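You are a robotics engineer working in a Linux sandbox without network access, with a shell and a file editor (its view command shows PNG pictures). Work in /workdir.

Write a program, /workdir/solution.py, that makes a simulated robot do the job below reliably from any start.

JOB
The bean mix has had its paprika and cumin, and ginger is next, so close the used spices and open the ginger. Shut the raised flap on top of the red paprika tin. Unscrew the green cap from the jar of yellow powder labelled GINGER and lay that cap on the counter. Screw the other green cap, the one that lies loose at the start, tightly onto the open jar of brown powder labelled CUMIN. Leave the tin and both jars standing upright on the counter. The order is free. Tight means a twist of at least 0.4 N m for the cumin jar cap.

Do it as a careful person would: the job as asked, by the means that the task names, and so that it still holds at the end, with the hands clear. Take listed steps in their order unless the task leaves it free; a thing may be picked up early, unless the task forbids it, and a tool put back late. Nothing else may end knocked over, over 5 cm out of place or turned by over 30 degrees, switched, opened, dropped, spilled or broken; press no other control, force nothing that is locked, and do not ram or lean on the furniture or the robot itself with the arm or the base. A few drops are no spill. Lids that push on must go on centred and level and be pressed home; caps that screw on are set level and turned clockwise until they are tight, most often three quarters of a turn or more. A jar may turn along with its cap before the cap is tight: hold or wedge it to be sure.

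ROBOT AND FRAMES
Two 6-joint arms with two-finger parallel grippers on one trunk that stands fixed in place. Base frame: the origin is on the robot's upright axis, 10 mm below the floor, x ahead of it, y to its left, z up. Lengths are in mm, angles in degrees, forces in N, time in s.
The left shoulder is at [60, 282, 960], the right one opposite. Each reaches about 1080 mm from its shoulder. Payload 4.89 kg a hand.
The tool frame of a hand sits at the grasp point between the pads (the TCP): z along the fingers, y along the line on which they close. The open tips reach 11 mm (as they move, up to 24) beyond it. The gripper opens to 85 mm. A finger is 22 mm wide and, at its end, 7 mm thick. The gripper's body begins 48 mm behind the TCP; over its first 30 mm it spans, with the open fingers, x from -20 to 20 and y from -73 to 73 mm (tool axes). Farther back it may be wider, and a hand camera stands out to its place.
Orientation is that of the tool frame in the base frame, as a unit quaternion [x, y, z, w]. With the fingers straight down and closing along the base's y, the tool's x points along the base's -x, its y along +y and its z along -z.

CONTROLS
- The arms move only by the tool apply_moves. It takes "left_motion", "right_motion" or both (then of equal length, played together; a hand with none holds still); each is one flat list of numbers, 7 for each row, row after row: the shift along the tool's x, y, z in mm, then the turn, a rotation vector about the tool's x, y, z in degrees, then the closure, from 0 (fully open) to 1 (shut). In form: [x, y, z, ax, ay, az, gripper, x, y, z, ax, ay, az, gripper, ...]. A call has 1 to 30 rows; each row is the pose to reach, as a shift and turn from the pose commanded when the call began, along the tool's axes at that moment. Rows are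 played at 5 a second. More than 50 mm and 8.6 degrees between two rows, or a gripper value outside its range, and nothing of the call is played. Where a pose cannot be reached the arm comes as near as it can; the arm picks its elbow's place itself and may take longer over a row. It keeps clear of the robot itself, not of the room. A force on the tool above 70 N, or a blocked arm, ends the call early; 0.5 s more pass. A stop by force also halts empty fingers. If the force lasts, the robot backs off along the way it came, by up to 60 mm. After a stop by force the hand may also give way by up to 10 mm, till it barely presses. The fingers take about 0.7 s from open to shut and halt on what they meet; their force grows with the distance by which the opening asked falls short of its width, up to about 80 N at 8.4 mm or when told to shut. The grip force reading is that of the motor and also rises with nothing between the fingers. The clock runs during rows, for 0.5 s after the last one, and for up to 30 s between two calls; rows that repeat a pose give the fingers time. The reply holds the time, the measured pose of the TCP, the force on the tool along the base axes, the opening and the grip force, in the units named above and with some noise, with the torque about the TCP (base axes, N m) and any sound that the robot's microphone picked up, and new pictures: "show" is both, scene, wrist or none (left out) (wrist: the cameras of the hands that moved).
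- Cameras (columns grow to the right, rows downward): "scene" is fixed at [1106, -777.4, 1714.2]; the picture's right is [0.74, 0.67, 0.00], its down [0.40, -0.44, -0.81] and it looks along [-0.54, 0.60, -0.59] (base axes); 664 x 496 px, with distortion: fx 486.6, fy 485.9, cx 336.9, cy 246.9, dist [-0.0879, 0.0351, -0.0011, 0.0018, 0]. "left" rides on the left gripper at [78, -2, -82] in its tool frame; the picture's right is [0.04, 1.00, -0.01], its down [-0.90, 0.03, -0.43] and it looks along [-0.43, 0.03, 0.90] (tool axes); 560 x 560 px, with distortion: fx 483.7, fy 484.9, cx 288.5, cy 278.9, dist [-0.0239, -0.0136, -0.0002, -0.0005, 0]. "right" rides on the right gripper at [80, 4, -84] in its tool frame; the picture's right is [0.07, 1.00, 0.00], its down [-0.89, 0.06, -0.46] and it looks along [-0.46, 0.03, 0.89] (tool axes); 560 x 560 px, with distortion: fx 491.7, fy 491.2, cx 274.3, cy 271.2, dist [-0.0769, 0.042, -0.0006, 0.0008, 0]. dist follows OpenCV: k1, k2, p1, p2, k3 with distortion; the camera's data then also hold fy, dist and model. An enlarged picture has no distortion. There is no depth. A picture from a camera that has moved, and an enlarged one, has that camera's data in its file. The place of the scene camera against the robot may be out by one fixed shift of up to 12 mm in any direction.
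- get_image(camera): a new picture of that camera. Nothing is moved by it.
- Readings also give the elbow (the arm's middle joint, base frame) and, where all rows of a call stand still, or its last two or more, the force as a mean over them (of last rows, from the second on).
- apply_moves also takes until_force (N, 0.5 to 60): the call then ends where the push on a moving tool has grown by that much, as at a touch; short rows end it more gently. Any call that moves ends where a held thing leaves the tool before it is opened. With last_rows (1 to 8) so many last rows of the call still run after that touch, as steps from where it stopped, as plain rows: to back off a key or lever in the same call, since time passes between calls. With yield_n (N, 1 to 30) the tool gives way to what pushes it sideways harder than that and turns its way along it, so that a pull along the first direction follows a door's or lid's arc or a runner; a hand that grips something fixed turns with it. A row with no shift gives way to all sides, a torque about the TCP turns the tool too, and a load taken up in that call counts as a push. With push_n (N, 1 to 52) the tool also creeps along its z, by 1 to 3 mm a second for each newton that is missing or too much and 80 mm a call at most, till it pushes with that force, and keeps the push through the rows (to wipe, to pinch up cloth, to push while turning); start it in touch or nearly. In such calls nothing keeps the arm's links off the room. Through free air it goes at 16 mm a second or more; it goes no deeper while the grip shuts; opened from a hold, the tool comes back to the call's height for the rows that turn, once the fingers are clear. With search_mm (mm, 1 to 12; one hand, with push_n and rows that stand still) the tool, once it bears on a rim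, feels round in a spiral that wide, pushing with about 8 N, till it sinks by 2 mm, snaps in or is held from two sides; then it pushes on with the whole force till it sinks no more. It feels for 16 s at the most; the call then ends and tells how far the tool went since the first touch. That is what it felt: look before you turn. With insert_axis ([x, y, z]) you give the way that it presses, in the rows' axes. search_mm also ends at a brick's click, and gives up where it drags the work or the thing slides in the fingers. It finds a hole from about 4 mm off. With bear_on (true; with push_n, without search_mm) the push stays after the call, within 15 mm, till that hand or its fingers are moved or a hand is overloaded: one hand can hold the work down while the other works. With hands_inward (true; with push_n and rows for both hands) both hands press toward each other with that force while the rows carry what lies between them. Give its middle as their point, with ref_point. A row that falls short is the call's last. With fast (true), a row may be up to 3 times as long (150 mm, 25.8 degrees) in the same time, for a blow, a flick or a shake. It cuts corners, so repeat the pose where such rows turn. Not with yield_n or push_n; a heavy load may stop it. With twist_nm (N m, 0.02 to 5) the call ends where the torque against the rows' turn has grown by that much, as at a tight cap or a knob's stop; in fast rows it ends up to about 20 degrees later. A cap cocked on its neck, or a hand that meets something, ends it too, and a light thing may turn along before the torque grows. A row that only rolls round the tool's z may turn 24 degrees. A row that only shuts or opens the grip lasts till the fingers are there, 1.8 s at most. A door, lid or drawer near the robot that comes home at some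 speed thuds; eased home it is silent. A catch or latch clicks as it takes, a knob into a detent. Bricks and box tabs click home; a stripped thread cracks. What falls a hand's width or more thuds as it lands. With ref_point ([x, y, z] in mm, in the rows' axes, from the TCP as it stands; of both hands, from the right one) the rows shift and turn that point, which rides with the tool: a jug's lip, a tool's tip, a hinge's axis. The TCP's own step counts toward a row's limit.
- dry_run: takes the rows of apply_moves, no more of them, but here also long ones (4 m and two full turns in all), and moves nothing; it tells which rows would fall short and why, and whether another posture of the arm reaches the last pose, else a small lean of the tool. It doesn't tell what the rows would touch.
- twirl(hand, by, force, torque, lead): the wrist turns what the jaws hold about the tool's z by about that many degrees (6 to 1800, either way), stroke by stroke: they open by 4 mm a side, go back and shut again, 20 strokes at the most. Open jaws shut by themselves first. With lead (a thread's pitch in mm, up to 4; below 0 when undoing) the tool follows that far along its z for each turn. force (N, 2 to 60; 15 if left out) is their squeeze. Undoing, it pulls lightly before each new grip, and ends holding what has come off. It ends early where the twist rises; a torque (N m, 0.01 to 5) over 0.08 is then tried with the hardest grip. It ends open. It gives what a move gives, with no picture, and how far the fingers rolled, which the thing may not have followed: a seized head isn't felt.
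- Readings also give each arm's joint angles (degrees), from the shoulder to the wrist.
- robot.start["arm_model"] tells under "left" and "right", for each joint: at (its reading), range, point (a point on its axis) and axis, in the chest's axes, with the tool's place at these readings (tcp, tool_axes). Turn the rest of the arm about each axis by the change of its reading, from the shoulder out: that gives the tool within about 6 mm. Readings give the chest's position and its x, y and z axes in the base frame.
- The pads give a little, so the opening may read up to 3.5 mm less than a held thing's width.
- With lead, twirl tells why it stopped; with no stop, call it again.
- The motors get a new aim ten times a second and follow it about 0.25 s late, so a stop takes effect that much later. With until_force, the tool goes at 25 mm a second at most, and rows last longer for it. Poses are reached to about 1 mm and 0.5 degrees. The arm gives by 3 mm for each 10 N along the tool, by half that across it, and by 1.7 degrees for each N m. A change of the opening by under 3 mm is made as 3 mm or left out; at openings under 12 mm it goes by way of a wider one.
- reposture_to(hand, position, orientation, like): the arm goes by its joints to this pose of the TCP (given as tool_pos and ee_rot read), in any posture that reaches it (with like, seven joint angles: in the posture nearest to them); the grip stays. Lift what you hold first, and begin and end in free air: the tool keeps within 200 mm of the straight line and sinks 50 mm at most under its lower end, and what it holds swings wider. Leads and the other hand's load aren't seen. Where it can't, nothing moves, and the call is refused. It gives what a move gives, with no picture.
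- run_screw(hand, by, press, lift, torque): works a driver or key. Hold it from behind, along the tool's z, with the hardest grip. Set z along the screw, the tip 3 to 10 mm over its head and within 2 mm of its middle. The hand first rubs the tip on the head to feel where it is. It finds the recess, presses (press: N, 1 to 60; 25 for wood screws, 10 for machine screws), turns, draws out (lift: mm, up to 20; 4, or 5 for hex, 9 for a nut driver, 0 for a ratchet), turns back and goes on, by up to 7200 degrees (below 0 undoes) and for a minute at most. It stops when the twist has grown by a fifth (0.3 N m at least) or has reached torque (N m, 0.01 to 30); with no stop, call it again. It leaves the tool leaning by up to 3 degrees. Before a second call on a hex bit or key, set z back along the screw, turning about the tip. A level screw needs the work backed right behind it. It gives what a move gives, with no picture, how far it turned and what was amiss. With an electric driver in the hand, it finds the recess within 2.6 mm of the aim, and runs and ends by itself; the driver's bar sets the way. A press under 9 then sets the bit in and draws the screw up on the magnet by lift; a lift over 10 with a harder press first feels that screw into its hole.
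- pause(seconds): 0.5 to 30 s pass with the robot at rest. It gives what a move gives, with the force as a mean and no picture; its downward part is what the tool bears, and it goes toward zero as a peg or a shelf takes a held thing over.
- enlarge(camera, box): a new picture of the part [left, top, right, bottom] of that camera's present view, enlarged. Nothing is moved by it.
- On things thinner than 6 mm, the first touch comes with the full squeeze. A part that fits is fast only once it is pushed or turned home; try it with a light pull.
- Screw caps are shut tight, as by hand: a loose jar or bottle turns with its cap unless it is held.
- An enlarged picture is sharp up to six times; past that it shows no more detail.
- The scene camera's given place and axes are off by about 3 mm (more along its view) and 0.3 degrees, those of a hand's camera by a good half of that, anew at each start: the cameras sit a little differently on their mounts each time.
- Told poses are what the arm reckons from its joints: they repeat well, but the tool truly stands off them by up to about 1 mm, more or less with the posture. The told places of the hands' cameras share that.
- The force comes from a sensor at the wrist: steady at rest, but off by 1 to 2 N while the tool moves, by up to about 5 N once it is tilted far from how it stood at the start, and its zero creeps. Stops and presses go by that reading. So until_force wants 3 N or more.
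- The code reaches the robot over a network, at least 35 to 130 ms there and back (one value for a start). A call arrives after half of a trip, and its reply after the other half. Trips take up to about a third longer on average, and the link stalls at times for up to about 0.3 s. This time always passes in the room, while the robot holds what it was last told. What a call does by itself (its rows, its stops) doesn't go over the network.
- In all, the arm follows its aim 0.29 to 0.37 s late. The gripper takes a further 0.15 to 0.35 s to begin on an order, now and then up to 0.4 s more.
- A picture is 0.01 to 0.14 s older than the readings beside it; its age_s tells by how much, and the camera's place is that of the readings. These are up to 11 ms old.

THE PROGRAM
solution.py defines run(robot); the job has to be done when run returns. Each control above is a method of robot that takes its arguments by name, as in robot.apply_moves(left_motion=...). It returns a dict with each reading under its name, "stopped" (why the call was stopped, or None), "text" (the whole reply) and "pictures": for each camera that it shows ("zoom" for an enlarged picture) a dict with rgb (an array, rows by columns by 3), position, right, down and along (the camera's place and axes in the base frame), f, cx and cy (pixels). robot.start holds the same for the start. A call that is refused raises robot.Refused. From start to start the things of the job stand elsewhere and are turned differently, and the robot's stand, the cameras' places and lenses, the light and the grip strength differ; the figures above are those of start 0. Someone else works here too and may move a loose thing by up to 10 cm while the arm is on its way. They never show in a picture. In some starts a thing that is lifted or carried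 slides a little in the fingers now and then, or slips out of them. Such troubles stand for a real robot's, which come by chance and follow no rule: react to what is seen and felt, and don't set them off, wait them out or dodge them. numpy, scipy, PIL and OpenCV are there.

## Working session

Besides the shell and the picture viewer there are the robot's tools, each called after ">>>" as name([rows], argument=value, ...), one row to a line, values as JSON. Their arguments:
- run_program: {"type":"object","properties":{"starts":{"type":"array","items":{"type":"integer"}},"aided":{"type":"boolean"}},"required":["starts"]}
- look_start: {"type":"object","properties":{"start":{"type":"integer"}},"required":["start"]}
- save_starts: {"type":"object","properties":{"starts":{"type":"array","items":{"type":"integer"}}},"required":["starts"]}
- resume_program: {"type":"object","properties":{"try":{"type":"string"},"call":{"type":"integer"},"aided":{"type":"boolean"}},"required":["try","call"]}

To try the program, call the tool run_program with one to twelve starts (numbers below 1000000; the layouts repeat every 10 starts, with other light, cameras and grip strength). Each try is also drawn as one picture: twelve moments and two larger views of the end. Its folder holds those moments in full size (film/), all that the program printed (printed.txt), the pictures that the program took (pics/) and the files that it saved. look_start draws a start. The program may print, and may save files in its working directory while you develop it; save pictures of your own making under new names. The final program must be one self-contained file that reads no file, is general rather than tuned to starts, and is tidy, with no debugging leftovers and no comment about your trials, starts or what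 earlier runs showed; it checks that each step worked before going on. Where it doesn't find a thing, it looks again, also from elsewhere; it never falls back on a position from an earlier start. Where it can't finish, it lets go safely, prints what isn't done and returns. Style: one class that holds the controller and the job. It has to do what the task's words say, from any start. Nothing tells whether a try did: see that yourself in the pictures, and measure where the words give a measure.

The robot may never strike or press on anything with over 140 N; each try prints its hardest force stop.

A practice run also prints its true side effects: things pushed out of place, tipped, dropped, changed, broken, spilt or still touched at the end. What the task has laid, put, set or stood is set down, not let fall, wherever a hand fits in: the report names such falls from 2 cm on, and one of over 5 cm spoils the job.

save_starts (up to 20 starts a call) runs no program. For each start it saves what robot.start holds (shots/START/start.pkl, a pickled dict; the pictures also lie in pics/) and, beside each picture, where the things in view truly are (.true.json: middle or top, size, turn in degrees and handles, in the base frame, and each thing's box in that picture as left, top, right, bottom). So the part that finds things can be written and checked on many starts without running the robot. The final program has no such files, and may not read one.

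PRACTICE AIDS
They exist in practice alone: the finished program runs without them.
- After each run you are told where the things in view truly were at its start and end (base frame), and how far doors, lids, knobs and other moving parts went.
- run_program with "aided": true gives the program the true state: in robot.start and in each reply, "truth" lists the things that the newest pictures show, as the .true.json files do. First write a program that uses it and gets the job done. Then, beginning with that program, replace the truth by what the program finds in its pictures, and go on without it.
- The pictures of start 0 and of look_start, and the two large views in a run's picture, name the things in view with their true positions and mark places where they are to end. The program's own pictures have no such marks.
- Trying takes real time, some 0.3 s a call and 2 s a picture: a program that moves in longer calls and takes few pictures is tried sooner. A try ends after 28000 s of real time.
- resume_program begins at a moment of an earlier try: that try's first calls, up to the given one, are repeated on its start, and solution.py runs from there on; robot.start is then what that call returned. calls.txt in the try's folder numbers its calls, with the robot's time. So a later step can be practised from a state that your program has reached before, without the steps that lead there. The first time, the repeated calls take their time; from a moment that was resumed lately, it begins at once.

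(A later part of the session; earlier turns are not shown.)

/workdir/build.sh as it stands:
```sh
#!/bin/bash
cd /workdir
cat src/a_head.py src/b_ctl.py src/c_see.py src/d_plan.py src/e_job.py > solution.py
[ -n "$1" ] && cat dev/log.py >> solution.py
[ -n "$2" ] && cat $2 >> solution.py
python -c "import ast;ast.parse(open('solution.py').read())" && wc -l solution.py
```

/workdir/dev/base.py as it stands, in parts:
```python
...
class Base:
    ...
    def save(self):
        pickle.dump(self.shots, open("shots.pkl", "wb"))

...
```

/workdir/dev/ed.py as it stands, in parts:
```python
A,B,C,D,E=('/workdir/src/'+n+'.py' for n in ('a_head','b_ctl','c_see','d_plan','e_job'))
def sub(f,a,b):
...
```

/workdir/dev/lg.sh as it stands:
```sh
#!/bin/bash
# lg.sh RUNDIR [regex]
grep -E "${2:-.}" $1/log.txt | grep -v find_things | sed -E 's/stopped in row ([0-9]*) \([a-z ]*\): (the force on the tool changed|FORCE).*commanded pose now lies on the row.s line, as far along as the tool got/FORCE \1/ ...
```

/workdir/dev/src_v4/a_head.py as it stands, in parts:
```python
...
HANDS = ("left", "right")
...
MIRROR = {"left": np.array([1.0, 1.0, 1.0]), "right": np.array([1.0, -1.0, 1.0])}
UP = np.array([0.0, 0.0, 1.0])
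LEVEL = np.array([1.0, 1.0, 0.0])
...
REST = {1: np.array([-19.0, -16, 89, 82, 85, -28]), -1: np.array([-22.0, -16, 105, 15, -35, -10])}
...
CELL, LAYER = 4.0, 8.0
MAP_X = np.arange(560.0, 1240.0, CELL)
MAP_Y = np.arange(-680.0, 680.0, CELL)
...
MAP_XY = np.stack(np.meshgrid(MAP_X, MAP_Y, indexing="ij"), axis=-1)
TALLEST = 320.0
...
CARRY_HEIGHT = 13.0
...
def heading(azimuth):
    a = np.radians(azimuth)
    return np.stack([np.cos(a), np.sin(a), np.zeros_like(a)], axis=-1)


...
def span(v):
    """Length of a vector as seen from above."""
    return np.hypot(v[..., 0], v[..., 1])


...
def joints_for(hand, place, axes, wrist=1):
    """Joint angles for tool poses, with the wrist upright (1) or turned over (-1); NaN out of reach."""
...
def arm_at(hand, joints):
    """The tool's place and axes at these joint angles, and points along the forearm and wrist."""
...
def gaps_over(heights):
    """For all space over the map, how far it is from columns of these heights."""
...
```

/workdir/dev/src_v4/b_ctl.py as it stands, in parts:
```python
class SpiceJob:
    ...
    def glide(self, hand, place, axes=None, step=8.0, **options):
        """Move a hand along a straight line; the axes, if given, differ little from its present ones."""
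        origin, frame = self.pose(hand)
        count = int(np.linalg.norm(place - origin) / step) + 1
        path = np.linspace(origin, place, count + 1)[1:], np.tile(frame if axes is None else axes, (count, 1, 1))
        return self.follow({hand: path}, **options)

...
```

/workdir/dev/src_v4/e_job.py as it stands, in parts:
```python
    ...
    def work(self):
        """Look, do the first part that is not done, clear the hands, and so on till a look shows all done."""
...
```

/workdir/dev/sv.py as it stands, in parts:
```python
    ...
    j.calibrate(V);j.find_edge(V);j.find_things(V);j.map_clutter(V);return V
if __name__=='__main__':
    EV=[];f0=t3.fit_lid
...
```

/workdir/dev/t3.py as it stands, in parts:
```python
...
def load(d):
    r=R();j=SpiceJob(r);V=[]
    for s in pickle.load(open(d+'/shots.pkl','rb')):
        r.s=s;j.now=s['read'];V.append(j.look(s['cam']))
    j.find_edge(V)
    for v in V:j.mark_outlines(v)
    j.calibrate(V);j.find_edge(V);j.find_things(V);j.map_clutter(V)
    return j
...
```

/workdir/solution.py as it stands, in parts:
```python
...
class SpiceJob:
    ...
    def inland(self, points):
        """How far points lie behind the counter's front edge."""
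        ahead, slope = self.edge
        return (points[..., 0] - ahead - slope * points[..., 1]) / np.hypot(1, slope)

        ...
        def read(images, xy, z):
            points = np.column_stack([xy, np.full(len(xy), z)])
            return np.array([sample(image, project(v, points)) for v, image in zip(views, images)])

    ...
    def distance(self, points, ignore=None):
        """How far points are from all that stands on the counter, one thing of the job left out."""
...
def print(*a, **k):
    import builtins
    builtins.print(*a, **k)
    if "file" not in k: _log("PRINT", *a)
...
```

>>> run_program(starts=[10,11,12,13,14,15,16,18])

```text
start 10: the program ran to its end; ended at 842 s after 488 calls; force stops 0; side effects: none; picture: runs/018_start10/film.png
truly, at the start (base frame, mm): paprika tin sift flap middle [861.0, -205.0, 1010.0], turned to 101.7 degrees (shut 0.0, open 105.0); ginger jar middle [749.0, 74.0, 960.0], turned -167.0 degrees; cumin jar middle [902.0, 216.0, 960.0], turned 154.0 degrees; ginger jar cap middle [749.0, 74.0, 1006.0], turned -167.0 degrees; cumin jar cap middle [802.0, 234.0, 917.0], turned -89.0 degrees; paprika tin pour flap middle [848.0, -220.0, 996.0], turned to -0.0 degrees (shut 0.0, open 105.0); paprika tin middle [860.0, -206.0, 952.0], turned -130.0 degrees
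truly, at the end (base frame, mm): paprika tin sift flap middle [872.0, -192.0, 996.0], turned to -0.0 degrees (shut 0.0, open 105.0); ginger jar middle [749.0, 74.0, 960.0], turned -167.0 degrees; cumin jar middle [744.0, 188.0, 960.0], turned 153.0 degrees; cumin jar cap middle [744.0, 188.0, 1006.0], turned -66.0 degrees
truly, parts that move: paprika tin sift flap turns from 0 (shut) to 105 (open) degrees: 101.7 at the start, -0 to 102.3 on the way, -0 at the end; paprika tin pour flap turns from 0 (shut) to 105 (open) degrees: -0 at the start, -0 to -0 on the way, -0 at the end; garlic grinder collar turns from 0 (shut) to 360 (open) degrees: -0 at the start, -0 to -0 on the way, -0 at the end; top drawer slides from 0 (shut) to 475 (open) mm: 0 at the start, 0 to 0 on the way, 0 at the end; second drawer slides from 0 (shut) to 475 (open) mm: 0 at the start, 0 to 0 on the way, 0 at the end; pantry cupboard drawer slides from 0 (shut) to 475 (open) mm: 0 at the start, 0 to 0 on the way, 0 at the end
FAKE tin [80. 38.]
shut_tin: the tin is not as expected
FAKE cumin [-7. 28.]
close_cumin: the cumin is not as expected
FAKE cap [14. 77.]
DROP from 46
close_cumin: dropped
The cumin's cap is tight at 0.68 N m.
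FAKE ginger [ 10. -68.]
open_ginger: the ginger is not as expected
All done.

start 11: the program ran to its end; ended at 893 s after 515 calls; force stops 0; side effects: none; picture: runs/018_start11/film.png
truly, at the start (base frame, mm): paprika tin sift flap middle [857.0, -268.0, 996.0], turned to 91.6 degrees (shut 0.0, open 105.0); ginger jar middle [852.0, -110.0, 945.0], turned 2.0 degrees; cumin jar middle [809.0, 21.0, 945.0], turned -175.0 degrees; paprika tin pour flap middle [875.0, -281.0, 981.0], turned to -0.0 degrees (shut 0.0, open 105.0); paprika tin middle [860.0, -270.0, 937.0], turned -36.0 degrees; ginger jar cap middle [852.0, -110.0, 991.0], turned 2.0 degrees
truly, at the end (base frame, mm): paprika tin sift flap middle [845.0, -258.0, 981.0], turned to -0.0 degrees (shut 0.0, open 105.0); ginger jar middle [852.0, -110.0, 945.0], turned 2.0 degrees; cumin jar middle [810.0, 18.0, 945.0], turned -175.0 degrees
truly, parts that move: paprika tin sift flap turns from 0 (shut) to 105 (open) degrees: 91.6 at the start, -0 to 95.7 on the way, -0 at the end; paprika tin pour flap turns from 0 (shut) to 105 (open) degrees: -0 at the start, -0 to -0 on the way, -0 at the end; garlic grinder collar turns from 0 (shut) to 360 (open) degrees: -0 at the start, -0 to -0 on the way, -0 at the end; top drawer slides from 0 (shut) to 475 (open) mm: 0 at the start, 0 to 0 on the way, 0 at the end; second drawer slides from 0 (shut) to 475 (open) mm: 0 at the start, 0 to 0 on the way, 0 at the end
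FAKE tin [ 10. -13.]
shut_tin: the fingers met something
FAKE cumin [-6. 16.]
close_cumin: the cumin is not as expected
FAKE cap [-58.   0.]
close_cumin: the cap is not as expected
DROP from 115
close_cumin: dropped
The cumin's cap is tight at 0.68 N m.
FAKE ginger [-29.  38.]
open_ginger: the ginger is not as expected
All done.

start 12: the program ran to its end; ended at 901 s after 530 calls; force stops 0; side effects: none; picture: runs/018_start12/film.png
truly, at the start (base frame, mm): paprika tin sift flap middle [840.0, -279.0, 1004.0], turned to 83.8 degrees (shut 0.0, open 105.0); ginger jar middle [727.0, -74.0, 953.0], turned -94.0 degrees; cumin jar middle [869.0, -30.0, 953.0], turned 59.0 degrees; ginger jar cap middle [727.0, -74.0, 999.0], turned -94.0 degrees; paprika tin pour flap middle [859.0, -294.0, 990.0], turned to -0.0 degrees (shut 0.0, open 105.0)
truly, at the end (base frame, mm): paprika tin sift flap middle [830.0, -270.0, 990.0], turned to -0.0 degrees (shut 0.0, open 105.0); ginger jar middle [727.0, -77.0, 953.0], turned -94.0 degrees; cumin jar middle [789.0, 59.0, 953.0], turned 85.0 degrees
truly, parts that move: paprika tin sift flap turns from 0 (shut) to 105 (open) degrees: 83.8 at the start, -0 to 83.8 on the way, -0 at the end; paprika tin pour flap turns from 0 (shut) to 105 (open) degrees: -0 at the start, -0 to -0 on the way, -0 at the end; garlic grinder collar turns from 0 (shut) to 360 (open) degrees: -0 at the start, -0 to -0 on the way, -0 at the end; top drawer slides from 0 (shut) to 475 (open) mm: 0 at the start, 0 to 0 on the way, 0 at the end; second drawer slides from 0 (shut) to 475 (open) mm: 0 at the start, 0 to 0 on the way, 0 at the end; pantry cupboard drawer slides from 0 (shut) to 475 (open) mm: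 0 at the start, 0 to 0 on the way, 0 at the end
FAKE tin [-22.   1.]
shut_tin: the tin is not as expected
FAKE cumin [-5. 29.]
close_cumin: the cumin is not as expected
FAKE cap [ 49. -18.]
close_cumin: the cap is not as expected
DROP from 139
close_cumin: dropped
The cumin's cap is tight at 0.66 N m.
FAKE ginger [27. 52.]
open_ginger: the ginger is not as expected
All done.

start 13: the program ran to its end; ended at 1273 s after 707 calls; force stops 0; side effects: cumin jar/cap tipped; picture: runs/018_start13/film.png
truly, at the start (base frame, mm): paprika tin sift flap middle [881.0, -290.0, 996.0], turned to 98.6 degrees (shut 0.0, open 105.0); ginger jar middle [867.0, -121.0, 945.0], turned -48.0 degrees; cumin jar middle [781.0, -52.0, 945.0], turned 74.0 degrees
truly, at the end (base frame, mm): paprika tin sift flap middle [889.0, -277.0, 981.0], turned to -0.0 degrees (shut 0.0, open 105.0); ginger jar middle [848.0, -151.0, 945.0], turned -55.0 degrees; cumin jar middle [785.0, -21.0, 945.0], turned 83.0 degrees
truly, parts that move: paprika tin sift flap turns from 0 (shut) to 105 (open) degrees: 98.6 at the start, -0 to 100.3 on the way, -0 at the end; paprika tin pour flap turns from 0 (shut) to 105 (open) degrees: -0 at the start, -0 to -0 on the way, -0 at the end; garlic grinder collar turns from 0 (shut) to 360 (open) degrees: -0 at the start, -0 to -0 on the way, -0 at the end; black pepper grinder collar turns from 0 (shut) to 360 (open) degrees: -0 at the start, -0 to -0 on the way, -0 at the end; top drawer slides from 0 (shut) to 475 (open) mm: 0 at the start, 0 to 0 on the way, 0 at the end; second drawer slides from 0 (shut) to 475 (open) mm: 0 at the start, 0 to 0 on the way, 0 at the end; pantry cupboard drawer slides from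 0 (shut) to 475 (open) mm: 0 at the start, 0 to 0 on the way, 0 at the end
FAKE tin [ 1. 46.]
shut_tin: the tin is not as expected
FAKE cumin [49. 74.]
close_cumin: the cumin is not as expected
FAKE cap [-21. -96.]
close_cumin: the cap is not as expected
DROP from 108
close_cumin: dropped
close_cumin: the cap did not go onto the neck
close_cumin: the cap did not go onto the neck
close_cumin: the cap did not go onto the neck
close_cumin: the cap did not go onto the neck
Not done: close the cumin jar

start 14: the program ran to its end; ended at 857 s after 508 calls; force stops 0; side effects: none; picture: runs/018_start14/film.png
truly, at the start (base frame, mm): paprika tin sift flap middle [857.0, -271.0, 1010.0], turned to 102.5 degrees (shut 0.0, open 105.0); ginger jar middle [897.0, -87.0, 960.0], turned -91.0 degrees; cumin jar middle [807.0, 99.0, 960.0], turned 4.0 degrees
truly, at the end (base frame, mm): paprika tin sift flap middle [854.0, -254.0, 996.0], turned to -0.0 degrees (shut 0.0, open 105.0); ginger jar middle [838.0, -137.0, 960.0], turned -99.0 degrees; cumin jar middle [808.0, 30.0, 960.0], turned 1.0 degrees
truly, parts that move: paprika tin sift flap turns from 0 (shut) to 105 (open) degrees: 102.5 at the start, -0 to 103.9 on the way, -0 at the end; paprika tin pour flap turns from 0 (shut) to 105 (open) degrees: -0 at the start, -0 to -0 on the way, -0 at the end; garlic grinder collar turns from 0 (shut) to 360 (open) degrees: 0 at the start, 0 to 0 on the way, 0 at the end; black pepper grinder collar turns from 0 (shut) to 360 (open) degrees: 0 at the start, 0 to 0 on the way, 0 at the end; top drawer slides from 0 (shut) to 475 (open) mm: 0 at the start, 0 to 0 on the way, 0 at the end; second drawer slides from 0 (shut) to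 475 (open) mm: 0 at the start, 0 to 0 on the way, 0 at the end; pantry cupboard drawer slides from 0 (shut) to 475 (open) mm: 0 at the start, 0 to 0 on the way, 0 at the end
FAKE tin [ 15. -47.]
shut_tin: the tin is not as expected
FAKE cumin [  1. -50.]
close_cumin: the cumin is not as expected
FAKE cap [ 19. -95.]
close_cumin: the cap is not as expected
DROP from 144
close_cumin: dropped
The cumin's cap is tight at 0.65 N m.
FAKE ginger [-17.   5.]
open_ginger: the ginger is not as expected
All done.

start 15: the program ran to its end; ended at 872 s after 514 calls; force stops 0; side effects: none; picture: runs/018_start15/film.png
truly, at the start (base frame, mm): paprika tin sift flap middle [920.0, -138.0, 1002.0], turned to 70.0 degrees (shut 0.0, open 105.0); ginger jar middle [960.0, 11.0, 951.0], turned 11.0 degrees; cumin jar middle [939.0, 92.0, 951.0], turned 49.0 degrees
truly, at the end (base frame, mm): paprika tin sift flap middle [913.0, -131.0, 988.0], turned to -0.0 degrees (shut 0.0, open 105.0)
truly, parts that move: paprika tin sift flap turns from 0 (shut) to 105 (open) degrees: 70 at the start, -0 to 72 on the way, -0 at the end; paprika tin pour flap turns from 0 (shut) to 105 (open) degrees: -0 at the start, -0 to -0 on the way, -0 at the end; garlic grinder collar turns from 0 (shut) to 360 (open) degrees: -0 at the start, -0 to -0 on the way, -0 at the end; top drawer slides from 0 (shut) to 475 (open) mm: 0 at the start, 0 to 0 on the way, 0 at the end; second drawer slides from 0 (shut) to 475 (open) mm: 0 at the start, 0 to 0 on the way, 0 at the end; pantry cupboard drawer slides from 0 (shut) to 475 (open) mm: 0 at the start, 0 to 0 on the way, 0 at the end
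FAKE tin [-19.  21.]
shut_tin: the tin is not as expected
FAKE cumin [-55. -15.]
close_cumin: the cumin is not as expected
FAKE cap [-46.   0.]
close_cumin: the cap is not as expected
DROP from 62
close_cumin: dropped
The cumin's cap is tight at 0.66 N m.
FAKE ginger [ 82. -43.]
open_ginger: no hand has room to hold the ginger
All done.

start 16: the program ran to its end; ended at 894 s after 522 calls; force stops 0; side effects: none; picture: runs/018_start16/film.png
truly, at the start (base frame, mm): paprika tin sift flap middle [924.0, -123.0, 994.0], turned to 96.3 degrees (shut 0.0, open 105.0); ginger jar middle [796.0, -29.0, 943.0], turned 79.0 degrees; cumin jar middle [914.0, 119.0, 943.0], turned -148.0 degrees; cumin jar cap middle [845.0, 298.0, 901.0], turned -86.0 degrees; ginger jar cap middle [796.0, -29.0, 989.0], turned 79.0 degrees
truly, at the end (base frame, mm): paprika tin sift flap middle [927.0, -110.0, 979.0], turned to -0.0 degrees (shut 0.0, open 105.0); ginger jar middle [798.0, -29.0, 943.0], turned 80.0 degrees; cumin jar middle [846.0, 135.0, 943.0], turned -147.0 degrees
truly, parts that move: paprika tin sift flap turns from 0 (shut) to 105 (open) degrees: 96.3 at the start, -0 to 98.3 on the way, -0 at the end; paprika tin pour flap turns from 0 (shut) to 105 (open) degrees: -0 at the start, -0 to -0 on the way, -0 at the end; garlic grinder collar turns from 0 (shut) to 360 (open) degrees: -0 at the start, -0 to -0 on the way, -0 at the end; top drawer slides from 0 (shut) to 475 (open) mm: 0 at the start, 0 to 0 on the way, 0 at the end; black pepper grinder collar turns from 0 (shut) to 360 (open) degrees: 0 at the start, 0 to 0 on the way, 0 at the end; second drawer slides from 0 (shut) to 475 (open) mm: 0 at the start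, 0 to 0 on the way, 0 at the end
FAKE tin [-37.  19.]
shut_tin: the tin is not as expected
FAKE cumin [ 12. -39.]
close_cumin: the cumin is not as expected
FAKE cap [44. 52.]
close_cumin: the cap is not as expected
DROP from 98
close_cumin: dropped
The cumin's cap is tight at 0.84 N m.
FAKE ginger [ 62. -27.]
open_ginger: the ginger is not as expected
All done.

start 18: the program ran to its end; ended at 1375 s after 752 calls; force stops 0; side effects: cumin jar/cap tipped; picture: runs/018_start18/film.png
truly, at the start (base frame, mm): paprika tin sift flap middle [919.0, -235.0, 998.0], turned to 99.4 degrees (shut 0.0, open 105.0); ginger jar middle [843.0, -143.0, 947.0], turned -40.0 degrees; cumin jar middle [805.0, 111.0, 947.0], turned -154.0 degrees; cumin jar cap middle [876.0, 185.0, 904.0], turned -91.0 degrees
truly, at the end (base frame, mm): paprika tin sift flap middle [921.0, -244.0, 983.0], turned to -0.0 degrees (shut 0.0, open 105.0); ginger jar middle [843.0, -144.0, 947.0], turned -40.0 degrees; cumin jar middle [817.0, 63.0, 947.0], turned -153.0 degrees; lid middle [821.0, -427.0, 1178.0], turned -80.0 degrees; olive oil bottle middle [821.0, -427.0, 1040.0], turned -80.0 degrees
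truly, parts that move: paprika tin sift flap turns from 0 (shut) to 105 (open) degrees: 99.4 at the start, -0 to 99.9 on the way, -0 at the end; paprika tin pour flap turns from 0 (shut) to 105 (open) degrees: -0 at the start, -0 to -0 on the way, -0 at the end; garlic grinder collar turns from 0 (shut) to 360 (open) degrees: -0 at the start, -0 to -0 on the way, -0 at the end; top drawer slides from 0 (shut) to 475 (open) mm: 0 at the start, 0 to 0 on the way, 0 at the end; second drawer slides from 0 (shut) to 475 (open) mm: 0 at the start, 0 to 0 on the way, 0 at the end; black pepper grinder collar turns from 0 (shut) to 360 (open) degrees: -0 at the start, -0 to -0 on the way, -0 at the end; pantry cupboard drawer slides from 0 (shut) to 475 (open) mm: 0 at the start, 0 to 0 on the way, 0 at the end
FAKE tin [-20.  -9.]
shut_tin: the tin is not as expected
shut_tin: the flap was not felt
FAKE cumin [ 94. -24.]
close_cumin: the cumin is not as expected
FAKE cap [-25.  11.]
close_cumin: the cap is not as expected
DROP from 81
close_cumin: dropped
close_cumin: the cap did not go onto the neck
close_cumin: the cap did not go onto the neck
close_cumin: the cap did not go onto the neck
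close_cumin: the cap did not go onto the neck
Not done: close the cumin jar
```

```bash
cd /workdir && ./build.sh && md5sum solution.py dev/sol_v4.py && dev/lg.sh runs/018_start18 'SURVEY|PRINT|flap' 200 | head -48 | cut -c1-190; python - <<'EOF'
import glob,pickle,numpy as np
g={}; exec(open('/workdir/solution.py').read(),g)
for s in (50,51,52,53,54,55,56,57,58,49):
    m=pickle.load(open(sorted(glob.glob(f'/workdir/runs/016_start{s}/map*.pkl'))[0],'rb'))
    j=g['SpiceJob'].__new__(g['SpiceJob']); j.things=m['things']; j.counter=m['counter']; j.edge=m['edge']; j.gaps=g['gaps_over'](m['H'])
    out=[]
    for n in ('ginger','cumin','cap','tin'):
        t=m['things'][n]; p=t['top']*g['LEVEL']+(j.counter+4)*g['UP']
        th=j.things; j.things={}; d=j.distance(p[None])[0]; j.things=th
        out.append(f"{n} in{j.inland(p):4.0f} y{p[1]:5.0f} gap{d:4.0f}")
    print(s%10,'edge %.0f %.3f'%m['edge'],' | '.join(out),'yaw %.0f'%((m['things']['tin']['yaw']+180)%360-180))
EOF
python - <<'EOF'
import glob,re
from PIL import Image
out=Image.new('RGB',(1260,420))
for i,(r,k) in enumerate((('018_start13',2),('018_start18',2),('018_start16',2))):
    n=re.findall(r'pick_cap/confirm cap \[(\d+)\]',open(f'/workdir/runs/{r}/log.txt').read())[k]
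    out.paste(Image.open(glob.glob(f'/workdir/runs/{r}/pics/{int(n):03d}_*.png')[0]).convert('RGB').crop((140,100,420,380)).resize((420,420)).point(lambda v:min(255,int(255*(v/255)**0.6))),(420*i,0))
out.save('/workdir/dev/z.png')
EOF
```

```text
1264 solution.py
7cc596ab5d5c941dc6fdda731ec02a06  solution.py
7cc596ab5d5c941dc6fdda731ec02a06  dev/sol_v4.py
SURVEY 32 34.4 counter 895.8 edge 766 0.018 {'ginger': 'cap' 'cap': 'cap' 'tin': 'tin' 'cumin': 'sifter'} real 46
PRINT FAKE tin [-20.  -9.]
 33   43.5 fold_flap/jaws r [483.3 -402.4 1260.2] F [-0.2 1.2 0.1] Tz -0.03 w 24.4 q6 -28.3 head pan tilt: [7.1 42.7]
 34   49.2 fold_flap/travel/swing/swing r [726.3 -316.2 1110.1] F [-3.1 2.2 2.5] Tz -0.35 w 24.4 q6 141.7 head pan tilt: [7.1 42.7]
 35   51.3 fold_flap/travel/swing/swing r [848.6 -279.2 1047.4] F [-3.3 2.4 2.5] Tz -0.42 w 24.4 q6 163.9 head pan tilt: [7.1 42.7]
      fit fold_flap/confirm tin [36] at [ 905.4 -246.1  984.2  115.6] shift [7.1 0.5 2.1] scale 0.987 ev [0.57 0.23 0.16]
 37   54.6 fold_flap/reach_in/glide r [891.4 -254.3 1018.1] F [-3.3 2.2 2.8] Tz -0.41 w 24.4 q6 166.7 head pan tilt: [7.1 42.7]
 38   56.3 fold_flap/jaws r [891.4 -254.3 1018.0] F [-3.0 2.2 2.8] Tz -0.39 w 2.4 q6 166.7 head pan tilt: [7.1 42.7]
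 39   59.4 fold_flap r [879.7 -233.6 1012.8] F [-2.5 1.5 1.4] Tz -0.25 w 2.4 q6 140.8 head pan tilt: [7.1 42.7]
 40   61.0 fold_flap/jaws r [879.5 -233.6 1012.8] F [-2.5 1.7 1.3] Tz -0.26 w 14.0 q6 141.0 head pan tilt: [7.1 42.7]
 41   63.4 fold_flap/back_off/glide r [830.2 -238.5 1040.3] F [-2.1 2.0 1.4] Tz -0.3 w 14.0 q6 140.9 head pan tilt: [7.1 42.7]
 42   64.9 press_flap/jaws r [830.3 -238.5 1040.2] F [-2.2 1.9 1.1] Tz -0.3 w 0.0 q6 140.9 head pan tilt: [7.1 42.7]
 43   67.7 press_flap/travel/swing/swing r [869.7 -243.0 1084.8] F [-1.2 1.3 0.8] Tz -0.09 w 0.0 q6 155.5 head pan tilt: [7.1 42.7]
      fit press_flap/confirm tin [44] at [ 900.5 -246.8  982.2  117.9] shift [ 2.2 -0.3  0.1] scale 0.985 ev [0.34 0.16 0.03]
PRINT shut_tin: the tin is not as expected
SURVEY 82 114.4 counter 895.1 edge 766 0.018 {'tin': 'tin' 'ginger': 'cap' 'cap': 'cap' 'cumin': 'sifter'} real 48
 83  124.5 press_flap/jaws r [483.9 -401.4 1260.9] F [-1.0 0.9 0.6] Tz -0.02 w 0.0 q6 -28.3 head pan tilt: [7.1 42.7]
 84  130.2 press_flap/travel/swing/swing r [862.5 -242.4 1076.0] F [-2.0 1.0 1.7] Tz -0.12 w 0.0 q6 148.3 head pan tilt: [7.1 42.7]
 85  131.1 press_flap/travel/swing/swing r [873.2 -231.4 1064.1] F [-2.2 1.5 1.4] Tz -0.17 w 0.0 q6 155.7 head pan tilt: [7.1 42.7]
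      fit press_flap/confirm tin [86] at [ 919.2 -239.5  979.4  117.2] shift [ 0.8 -0.2 -1.9] scale 0.994 ev [0.98 0.39 0.19]
 87  134.2 press_flap/reach_in/glide r [901.8 -217.0 1023.5] F [-2.1 1.9 1.8] Tz -0.2 w 0.0 q6 156.7 head pan tilt: [7.1 42.7]
 88  137.3 press_flap r [902.0 -216.7 1017.2] F [-1.9 1.9 2.1] Tz -0.18 w 0.0 q6 157.2 head pan tilt: [7.1 42.7]
 89  138.2 press_flap/glide r [901.9 -215.7 1020.2] F [-1.9 1.8 1.5] Tz -0.2 w 0.0 q6 156.8 head pan tilt: [7.1 42.7]
 90  139.3 press_flap/glide r [908.1 -229.8 1021.4] F [-2.2 2.5 1.4] Tz -0.25 w 0.0 q6 155.7 head pan tilt: [7.1 42.7]
 91  144.2 press_flap/touch_down r [908.2 -229.4 1003.1] F [-1.6 2.5 13.3] Tz -0.2 w 0.0 q6 155.6 head pan tilt: [7.1 42.7] | heard: click
PRINT shut_tin: the flap was not felt
SURVEY 130 194.0 counter 894.9 edge 766 0.018 {'tin': 'tin' 'ginger': 'cap' 'cap': 'cap' 'cumin': 'sifter'} real 46
131  203.0 press_flap/jaws r [483.8 -401.2 1260.3] F [-0.5 0.9 0.9] Tz -0.01 w 0.0 q6 -27.9 head pan tilt: [7.1 42.7]
132  208.7 press_flap/travel/swing/swing r [765.9 -282.6 1119.4] F [-1.9 1.3 2.0] Tz -0.16 w 0.0 q6 144.3 head pan tilt: [7.1 42.7]
133  210.5 press_flap/travel/swing/swing r [885.8 -257.5 1065.2] F [-2.7 1.4 2.3] Tz -0.19 w 0.0 q6 149.8 head pan tilt: [7.1 42.7]
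      fit press_flap/confirm tin [134] at [ 932.2 -261.1  982.7  121. ] shift [0.  1.3 0.2] scale 0.979 ev [1.0 0.46 0.01]
135  214.5 press_flap/reach_in/glide r [913.4 -239.4 1026.8] F [-1.9 1.8 2.2] Tz -0.2 w 0.0 q6 151.2 head pan tilt: [7.1 42.7]
136  217.7 press_flap r [913.6 -239.5 1018.5] F [-2.2 1.7 2.2] Tz -0.18 w 0.0 q6 151.6 head pan tilt: [7.1 42.7]
137  218.6 press_flap/glide r [913.4 -239.4 1023.7] F [-1.6 2.2 2.1] Tz -0.22 w 0.0 q6 151.6 head pan tilt: [7.1 42.7]
138  219.7 press_flap/glide r [920.2 -251.9 1023.7] F [-2.0 2.5 2.4] Tz -0.24 w 0.0 q6 150.2 head pan tilt: [7.1 42.7]
139  224.5 press_flap/touch_down r [920.0 -252.0 1010.4] F [-2.7 1.5 3.4] Tz -0.18 w 0.0 q6 150.2 head pan tilt: [7.1 42.7] | FORCE 21
140  225.7 press_flap/glide r [921.2 -251.6 1022.5] F [-2.2 1.9 2.3] Tz -0.21 w 0.0 q6 150.7 head pan tilt: [7.1 42.7]
141  232.4 press_flap/touch_down r [920.6 -251.2 1010.1] F [-1.7 2.5 5.3] Tz -0.2 w 0.0 q6 150.7 head pan tilt: [7.1 42.7] | FORCE 29
SURVEY 180 283.1 counter 895.3 edge 766 0.018 {'tin': 'tin' 'ginger': 'cap' 'cap': 'cap' 'cumin': 'sifter'} real 46
PRINT FAKE cumin [ 94. -24.]
PRINT close_cumin: the cumin is not as expected
SURVEY 224 352.7 counter 895.4 edge 766 0.018 {'tin': 'tin' 'ginger': 'cap' 'cap': 'cap' 'cumin': 'sifter'} real 45
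PRINT FAKE cap [-25.  11.]
PRINT close_cumin: the cap is not as expected
SURVEY 285 454.3 counter 894.9 edge 766 0.018 {'tin': 'tin' 'ginger': 'cap' 'cap': 'cap' 'cumin': 'sifter'} real 43
PRINT DROP from 81
PRINT close_cumin: dropped
SURVEY 356 580.7 counter 894.9 edge 766 0.018 {'tin': 'tin' 'ginger': 'cap' 'cap': 'cap' 'cumin': 'sifter'} real 41
0 edge 704 -0.030 ginger in  48 y   73 gap 266 | cumin in 204 y  215 gap 110 | cap in 106 y  233 gap 174 | tin in 151 y -206 gap 178 yaw 51
1 edge 733 0.026 ginger in 122 y -110 gap 114 | cumin in  76 y   20 gap 231 | cap in 106 y  165 gap 173 | tin in 134 y -269 gap 115 yaw 145
2 edge 706 0.070 ginger in  27 y  -74 gap 242 | cumin in 164 y  -29 gap 113 | cap in 106 y  153 gap 177 | tin in 157 y -281 gap 156 yaw 142
3 edge 755 0.054 ginger in 118 y -122 gap 189 | cumin in  28 y  -52 gap 297 | cap in 107 y  148 gap 157 | tin in 141 y -291 gap  92 yaw 57
4 edge 750 0.122 ginger in 156 y  -87 gap 131 | cumin in  44 y   99 gap 188 | cap in 106 y  147 gap 133 | tin in 139 y -271 gap 125 yaw 104
5 edge 753 -0.110 ginger in 207 y   11 gap 136 | cumin in 195 y   91 gap 165 | cap in 106 y  273 gap 183 | tin in 155 y -144 gap 187 yaw 135
6 edge 759 -0.070 ginger in  35 y  -29 gap 186 | cumin in 163 y  119 gap 103 | cap in 107 y  299 gap  95 | tin in 155 y -124 gap  72 yaw 77
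7 edge 787 -0.002 ginger in  78 y -111 gap 108 | cumin in 167 y  135 gap  34 | cap in 106 y  191 gap 107 | tin in 143 y -244 gap  98 yaw 144
8 edge 766 0.018 ginger in  79 y -143 gap 228 | cumin in  37 y  110 gap 173 | cap in 107 y  184 gap  77 | tin in 157 y -237 gap 130 yaw 117
9 edge 752 0.078 ginger in  82 y -165 gap 206 | cumin in 152 y  -78 gap 166 | cap in 106 y  152 gap 124 | tin in 131 y -274 gap 120 yaw 133Traceback (most recent call last):
  File "<stdin>", line 6, in <module>
IndexError: list index out of range
```

View /workdir/dev/z.png

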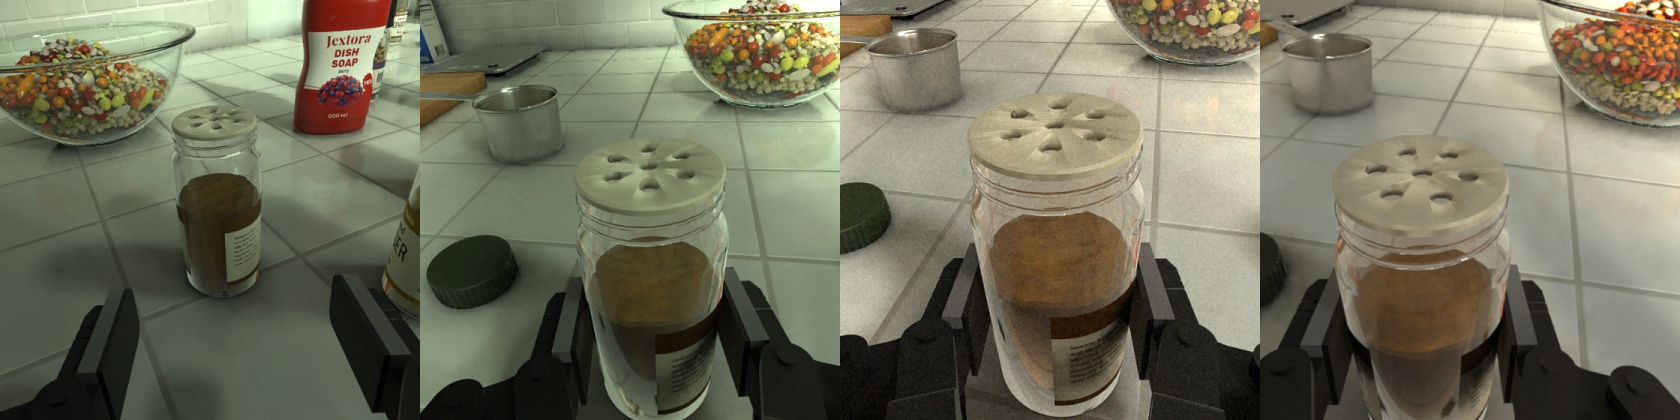

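```bash
cd /workdir && cat > dev/mc.py <<'EOF'
import glob,pickle,sys,copy,time,os
os.environ['OMP_NUM_THREADS']=os.environ['OPENBLAS_NUM_THREADS']='1'
exec(''.join(open('/workdir/src/'+n+'.py').read() for n in ('a_head','b_ctl','c_see','d_plan','e_job')))
cv2.setNumThreads(1)
MAPS=[pickle.load(open(sorted(glob.glob(f'/workdir/runs/016_start{s}/map*.pkl'))[0],'rb')) for s in (50,51,52,53,54,55,56,57,58,49)]
def frame(m):
    a=-np.degrees(np.arctan(m['edge'][1])); return m['things']['cap']['top']*LEVEL-106*heading(a),a
def layout(seed):
    r=np.random.default_rng(seed); m=MAPS[seed%10]; o0,a0=frame(m)
    slope=r.uniform(-0.125,0.125); ahead=r.uniform(700,795); a=-np.degrees(np.arctan(slope))
    o=np.array([ahead,0,0])+heading(a+90)*(205-500*slope+r.uniform(-45,45))
    R=Rotation.from_euler('z',a0-a,degrees=True).as_matrix()[:2,:2]
    src=(MAP_XY-o[:2])@R.T+o0[:2]
    H0=m['H'].copy(); H0[-1]=H0[-2]
    H=ndimage.map_coordinates(H0,np.moveaxis((src-[MAP_X[0],MAP_Y[0]])/CELL,-1,0),order=0); H[-1]=TALLEST
    c=r.uniform(892,910); gaps=gaps_over(H)
    at=lambda i,u:o+i*heading(a)+u*heading(a+90)
    gap=lambda p:gaps[int((p[0]-MAP_X[0])/CELL),int((p[1]-MAP_Y[0])/CELL),0]
    while True:
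        t=at(r.uniform(128,160),r.uniform(-445,-412)); g=at(r.uniform(25,212),r.uniform(-340,-110)); k=at(r.uniform(25,212),r.uniform(-250,-5)); p=at(106,0)
        if min(span(g-k),span(g-t),span(k-t))>80 and span(k-p)>65 and gap(t)>50 and min(gap(g),gap(k))>float(os.environ.get('GAP',60)): break
    th=dict(ginger=dict(lid='cap',top=g+(c+104.2)*UP),cumin=dict(lid='sifter',top=k+(c+101)*UP),cap=dict(lid='cap',top=p+(c+15.5)*UP),tin=dict(lid='tin',top=t+(c+85)*UP))
    for v in th.values(): v.update(yaw=0.,scale=1.,open=False)
    th['tin'].update(yaw=r.uniform(35,150),open=True,angle=r.uniform(66,106))
    return dict(things=th,counter=c,edge=(ahead,slope),gaps=gaps,H=H)
class Rb:
    start={}
    class Refused(Exception): pass
class Fake(SpiceJob):
    def __init__(s,seed):
        super().__init__(Rb); s.L=layout(seed); s.q={h:REST[1].copy() for h in HANDS}; s.w={h:85. for h in HANDS}
        s.things=copy.deepcopy(s.L['things']); s.counter=s.L['counter']; s.edge=s.L['edge']; s.gaps=s.L['gaps']; s.r=np.random.default_rng(seed); s.notes=[]
    def pose(s,h): return arm_at(h,s.q[h])[:2]
    def joints(s,h): return s.q[h].copy()
    def width(s,h): return s.w[h]
    def play(s,*a,**k): return None
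    def call(s,control,hand,like,**k): s.q[hand]=np.delete(like,2)
    def swing(s,routes,step=0):
        for h,r in routes.items():
            assert np.isfinite(r).all(); s.q[h]=np.array(r[-1])
    def follow(s,paths,**k):
        for h,(p,a) in paths.items():
            q=joints_for(h,p,a,np.sign(s.q[h][4]))
            if not np.isfinite(q).all(): raise RuntimeError('UNREACHABLE in '+sys._getframe(2).f_code.co_name+'/'+sys._getframe(3).f_code.co_name)
            s.q[h]=q[-1]
    def jaws(s,h,o): s.closure[h]=1-o/85; s.w[h]=o
    def grasp(s,h): s.closure[h]=1; s.w[h]=46.
    def roll(s,h,by,**k): s.q[h][5]-=MIRROR[h][1]*by
    def touch_down(s,h,depth,force=0):
        d=dict(carry_jar=CARRY_HEIGHT,withdraw=CARRY_HEIGHT,pick_cap=6,lay_cap=8,seat_cap=16,press_flap=13)[sys._getframe(1).f_code.co_name]
        s.glide(h,s.pose(h)[0]-d*UP); s.heard='click'; return True
    def look(s,h): return None
    def confirm(s,n,v): return s.things[n]['top'].copy()
    def tighten(s,h,n,l): s.q[h][5]=-MIRROR[h][1]*107; return 0.7
    def lay_cap(s,h,p,a):
        super().lay_cap(h,p,a); s.things['cap']=dict(lid='cap',top=p*LEVEL+(s.counter+15.5)*UP,yaw=0.,scale=1.,open=False)
    def press_flap(s):
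        super().press_flap(); s.things['tin'].update(open=False,angle=20.)
    def plan_hold(s,n,hs):
        r=super().plan_hold(n,hs)
        if not r[-1]: s.notes.append('move '+n)
        return r
    def survey(s,o):
        for t in s.things.values(): t['top']=t['top']+s.r.normal(size=3)*[.8,.8,0]
def print_(*a): OUT.append(' '.join(map(str,a)))
if __name__=='__main__':
    import builtins
    for seed in eval(sys.argv[1]):
        OUT=[]; print=print_; j=Fake(seed); t=time.time(); j.work(); print=builtins.print
        c=collections.Counter(o for o in OUT[:-1]+j.notes if 'tight at' not in o)
        print(seed,OUT[-1],dict(c),flush=True)
EOF
(python dev/mc.py "range(0,60)" > dev/mc_a.txt 2>&1 &  python dev/mc.py "range(60,120)" > dev/mc_b.txt 2>&1 &) ; python - <<'EOF'
import glob,re
from PIL import Image
out=Image.new('RGB',(1260,420))
for i,r in enumerate(('018_start13','018_start18','018_start16')):
    n=re.findall(r'pick_cap/confirm cap \[(\d+)\]',open(f'/workdir/runs/{r}/log.txt').read())[-1]
    f=glob.glob(f'/workdir/runs/{r}/pics/{int(n):03d}_*.png'); print(r,n,f,len(glob.glob(f'/workdir/runs/{r}/pics/*.png')),sorted(glob.glob(f'/workdir/runs/{r}/pics/*.png'))[-1])
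    if f: out.paste(Image.open(f[0]).convert('RGB').crop((140,100,420,380)).resize((420,420)).point(lambda v:min(255,int(255*(v/255)**0.6))),(420*i,0))
out.save('/workdir/dev/z.png')
EOF
sleep 420; cat dev/mc_a.txt dev/mc_b.txt | wc -l; cat dev/mc_a.txt dev/mc_b.txt | grep -v "All done. {}"
```

```text
018_start13 563 ['/workdir/runs/018_start13/pics/563_left.png'] 268 /workdir/runs/018_start13/pics/763_right.png
018_start18 615 [] 289 /workdir/runs/018_start18/pics/811_right.png
018_start16 333 [] 212 /workdir/runs/018_start16/pics/572_right.png
78
7 All done. {'move cumin': 1}
10 All done. {'close_cumin: UNREACHABLE in carry_jar/hold_jar': 5}
11 All done. {'move cumin': 1}
12 All done. {'move cumin': 1}
13 All done. {'move cumin': 1}
15 All done. {'move ginger': 1}
17 All done. {'move cumin': 1}
19 All done. {'move cumin': 1}
21 All done. {'move cumin': 1}
27 All done. {'move ginger': 1}
28 All done. {'move ginger': 1}
32 All done. {'move ginger': 1}
34 All done. {'move cumin': 1}
35 All done. {'move cumin': 1}
36 All done. {'move ginger': 1}
37 All done. {'move cumin': 1}
61 All done. {'move ginger': 1}
63 All done. {'close_cumin: UNREACHABLE in carry_jar/hold_jar': 1}
64 All done. {'move ginger': 1}
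65 All done. {'move ginger': 1}
68 All done. {'move cumin': 1}
71 All done. {'move cumin': 1}
74 All done. {'move ginger': 1}
77 All done. {'move cumin': 1}
80 All done. {'close_cumin: UNREACHABLE in carry_jar/hold_jar': 3}
82 All done. {'move cumin': 1}
87 All done. {'move cumin': 1}
89 All done. {'move ginger': 1}
90 All done. {'move ginger': 1}
95 All done. {'close_cumin: UNREACHABLE in carry_jar/hold_jar': 4, 'move cumin': 5}
96 All done. {'move cumin': 1}
```

View /workdir/dev/z.png

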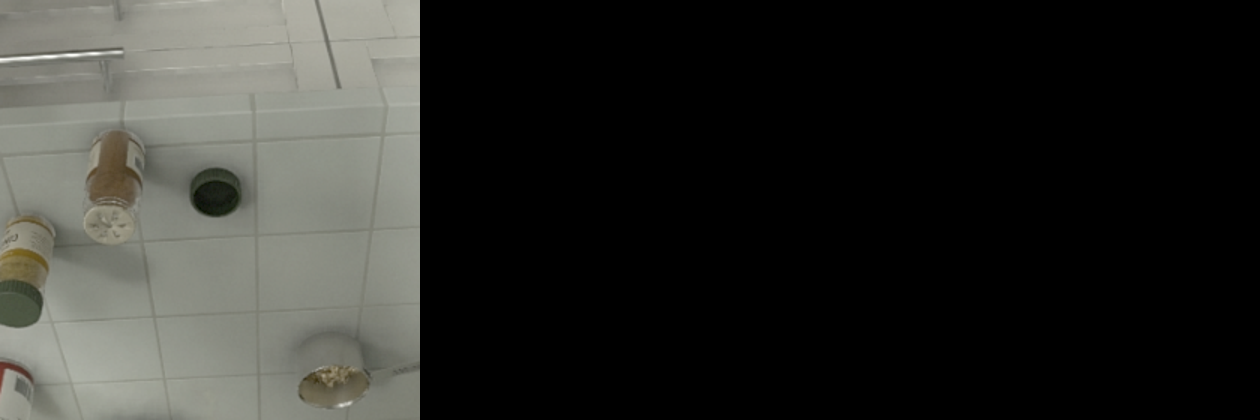

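```bash
cd /workdir && sleep 200; cat dev/mc_a.txt dev/mc_b.txt | wc -l; cat dev/mc_a.txt dev/mc_b.txt | grep -vE "All done. \{('move [a-z]+': 1)?\}"; cat > /tmp/u.py <<'EOF'
__name__='x'
exec(open('/workdir/dev/mc.py').read())
np.set_printoptions(precision=1,suppress=True)
for seed in (10,63,80,95):
    j=Fake(seed); f0=j.follow
    def f(paths,**k):
        try: return f0(paths,**k)
        except RuntimeError: print('  ',seed,[(h,j.q[h]) for h in paths]); raise KeyboardInterrupt
    j.follow=f
    try: j.work()
    except KeyboardInterrupt: pass
EOF
python /tmp/u.py
```

```text
115
10 All done. {'close_cumin: UNREACHABLE in carry_jar/hold_jar': 5}
63 All done. {'close_cumin: UNREACHABLE in carry_jar/hold_jar': 1}
80 All done. {'close_cumin: UNREACHABLE in carry_jar/hold_jar': 3}
95 All done. {'close_cumin: UNREACHABLE in carry_jar/hold_jar': 4, 'move cumin': 5}
100 All done. {'open_ginger: UNREACHABLE in carry_jar/hold_jar': 2}
107 All done. {'open_ginger: UNREACHABLE in carry_jar/hold_jar': 1, 'move cumin': 1}
112 Not done: close the cumin jar {'close_cumin: UNREACHABLE in carry_jar/hold_jar': 7}
   10 [('right', array([  29. ,   72.8,   17. ,  -10.5, -104.8,    2.7]))]
   63 [('right', array([  30.7,   72.7,   16.6,  -16.5, -140.6,   12.4]))]
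   80 [('right', array([  31.2,   72.8,   17. ,  -23.9, -154.3,   21.5]))]
   95 [('left', array([  6.8,  69.9,  16.8, 102.6,  52.8, 115.2]))]
```

```bash
cd /workdir && cat dev/sv.py; ls runs/018_start13/pics | grep png | sed -n '1,5p;22,27p' | tr '\n' ' '; tail -5 dev/mc_a.txt dev/mc_b.txt | grep -v '{}'
```

```text
import sys; sys.path.insert(0,'dev')
from t3 import *
import t3, json, re
def pic(d,n):
    im=[int(c[0]) for c in map(str.split,open(d+'/calls.txt')) if c[-1]=='get_image']
    f=sorted(glob.glob(d+'/pics/*.png'),key=lambda x:int(x.split('/')[-1].split('_')[0]))[3+im.index(n)]
    p=json.load(open(f[:-3]+'json')); p['rgb']=cv2.imread(f)[...,::-1].copy(); p['cam']=f.split('_')[-1][:-4]; return p
def mounts(d):
    M={}
    for v in pickle.load(open(d+'/views.pkl','rb')):
        (e,a),(p,R_)=v['told'],v['pose']; M.setdefault(v['hand'],(a@(p-e),a@R_))
    return M
def look(j,d,n,M,width=85):
    p=pic(d,n);h=p['cam'];a=np.array([p['right'],p['down'],p['along']]);j.robot.s=p
    j.now={h+'_tool_pos':p['position']+a.T@M[h][0],h+'_ee_rot':Rotation.from_matrix(a.T@M[h][1]).as_quat(),h+'_grip_width':width}
    v=j.look(h);v['n']=n;return v
def surveys(d):
    calls=[l.split() for l in open(d+'/calls.txt')]; im=[int(c[0]) for c in calls if c[-1]=='get_image']
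    return [(f,[n for n in im if n<=int(f[-7:-4])][-20:]) for f in sorted(glob.glob(d+'/map*.pkl'))]
def redo(j,d,ns,M):
    V=[look(j,d,n,M) for n in ns]
    j.find_edge(V)
    for v in V:j.mark_outlines(v)
    j.calibrate(V);j.find_edge(V);j.find_things(V);j.map_clutter(V);return V
if __name__=='__main__':
    EV=[];f0=t3.fit_lid
    def fl(k,*a):
        p,e=f0(k,*a);EV.append('%s %.2f/%.2f/%.2f'%(k[:3],*e));return p,e
    t3.fit_lid=fl; l0=SpiceJob.likeness;L={}
    def lk(s,V):
        r=l0(s,V);near=(s.inland(MAP_XY)>5)&(MAP_XY[...,0]<1150);L.update({a[:2]+b[0]:v[near].max() for (a,b),v in r.items()});return r
    SpiceJob.likeness=lk;out=[]
    for d in sys.argv[1:]:
        if not os.path.exists(d+'/views.pkl'): continue
        M=mounts(d);j=SpiceJob(R());T=pickle.load(open('truth/%s.pkl'%d[-1],'rb'))
        for f,ns in surveys(d):
            EV.clear();redo(j,d,ns,M);m=pickle.load(open(f,'rb'))
            dif=max(np.abs(j.things[k]['top']-v['top']).max() if k in j.things and v['lid']==j.things[k]['lid'] else 999 for k,v in m['things'].items())+999*(len(j.things)!=len(m['things']))
            print(f[5:-4],'dz %.1f/%.1f'%(j.counter-T['ginger jar']['foot_top_z'][0],m['counter']-T['ginger jar']['foot_top_z'][0]),'dif %.1f'%dif,' '.join('%s %.2f'%kv for kv in L.items()).replace('0.','.'),'|',' '.join(EV).replace('0.','.'),flush=True)
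            out.append(draw(j))
    mont(out[:16],cols=4,w=480,gain=False)
000_left.png 000_right.png 000_scene.png 002_left.png 003_right.png 034_left.png 035_right.png 044_right.png 053_left.png 054_right.png 056_left.png tail: option used in invalid context -- 5
```

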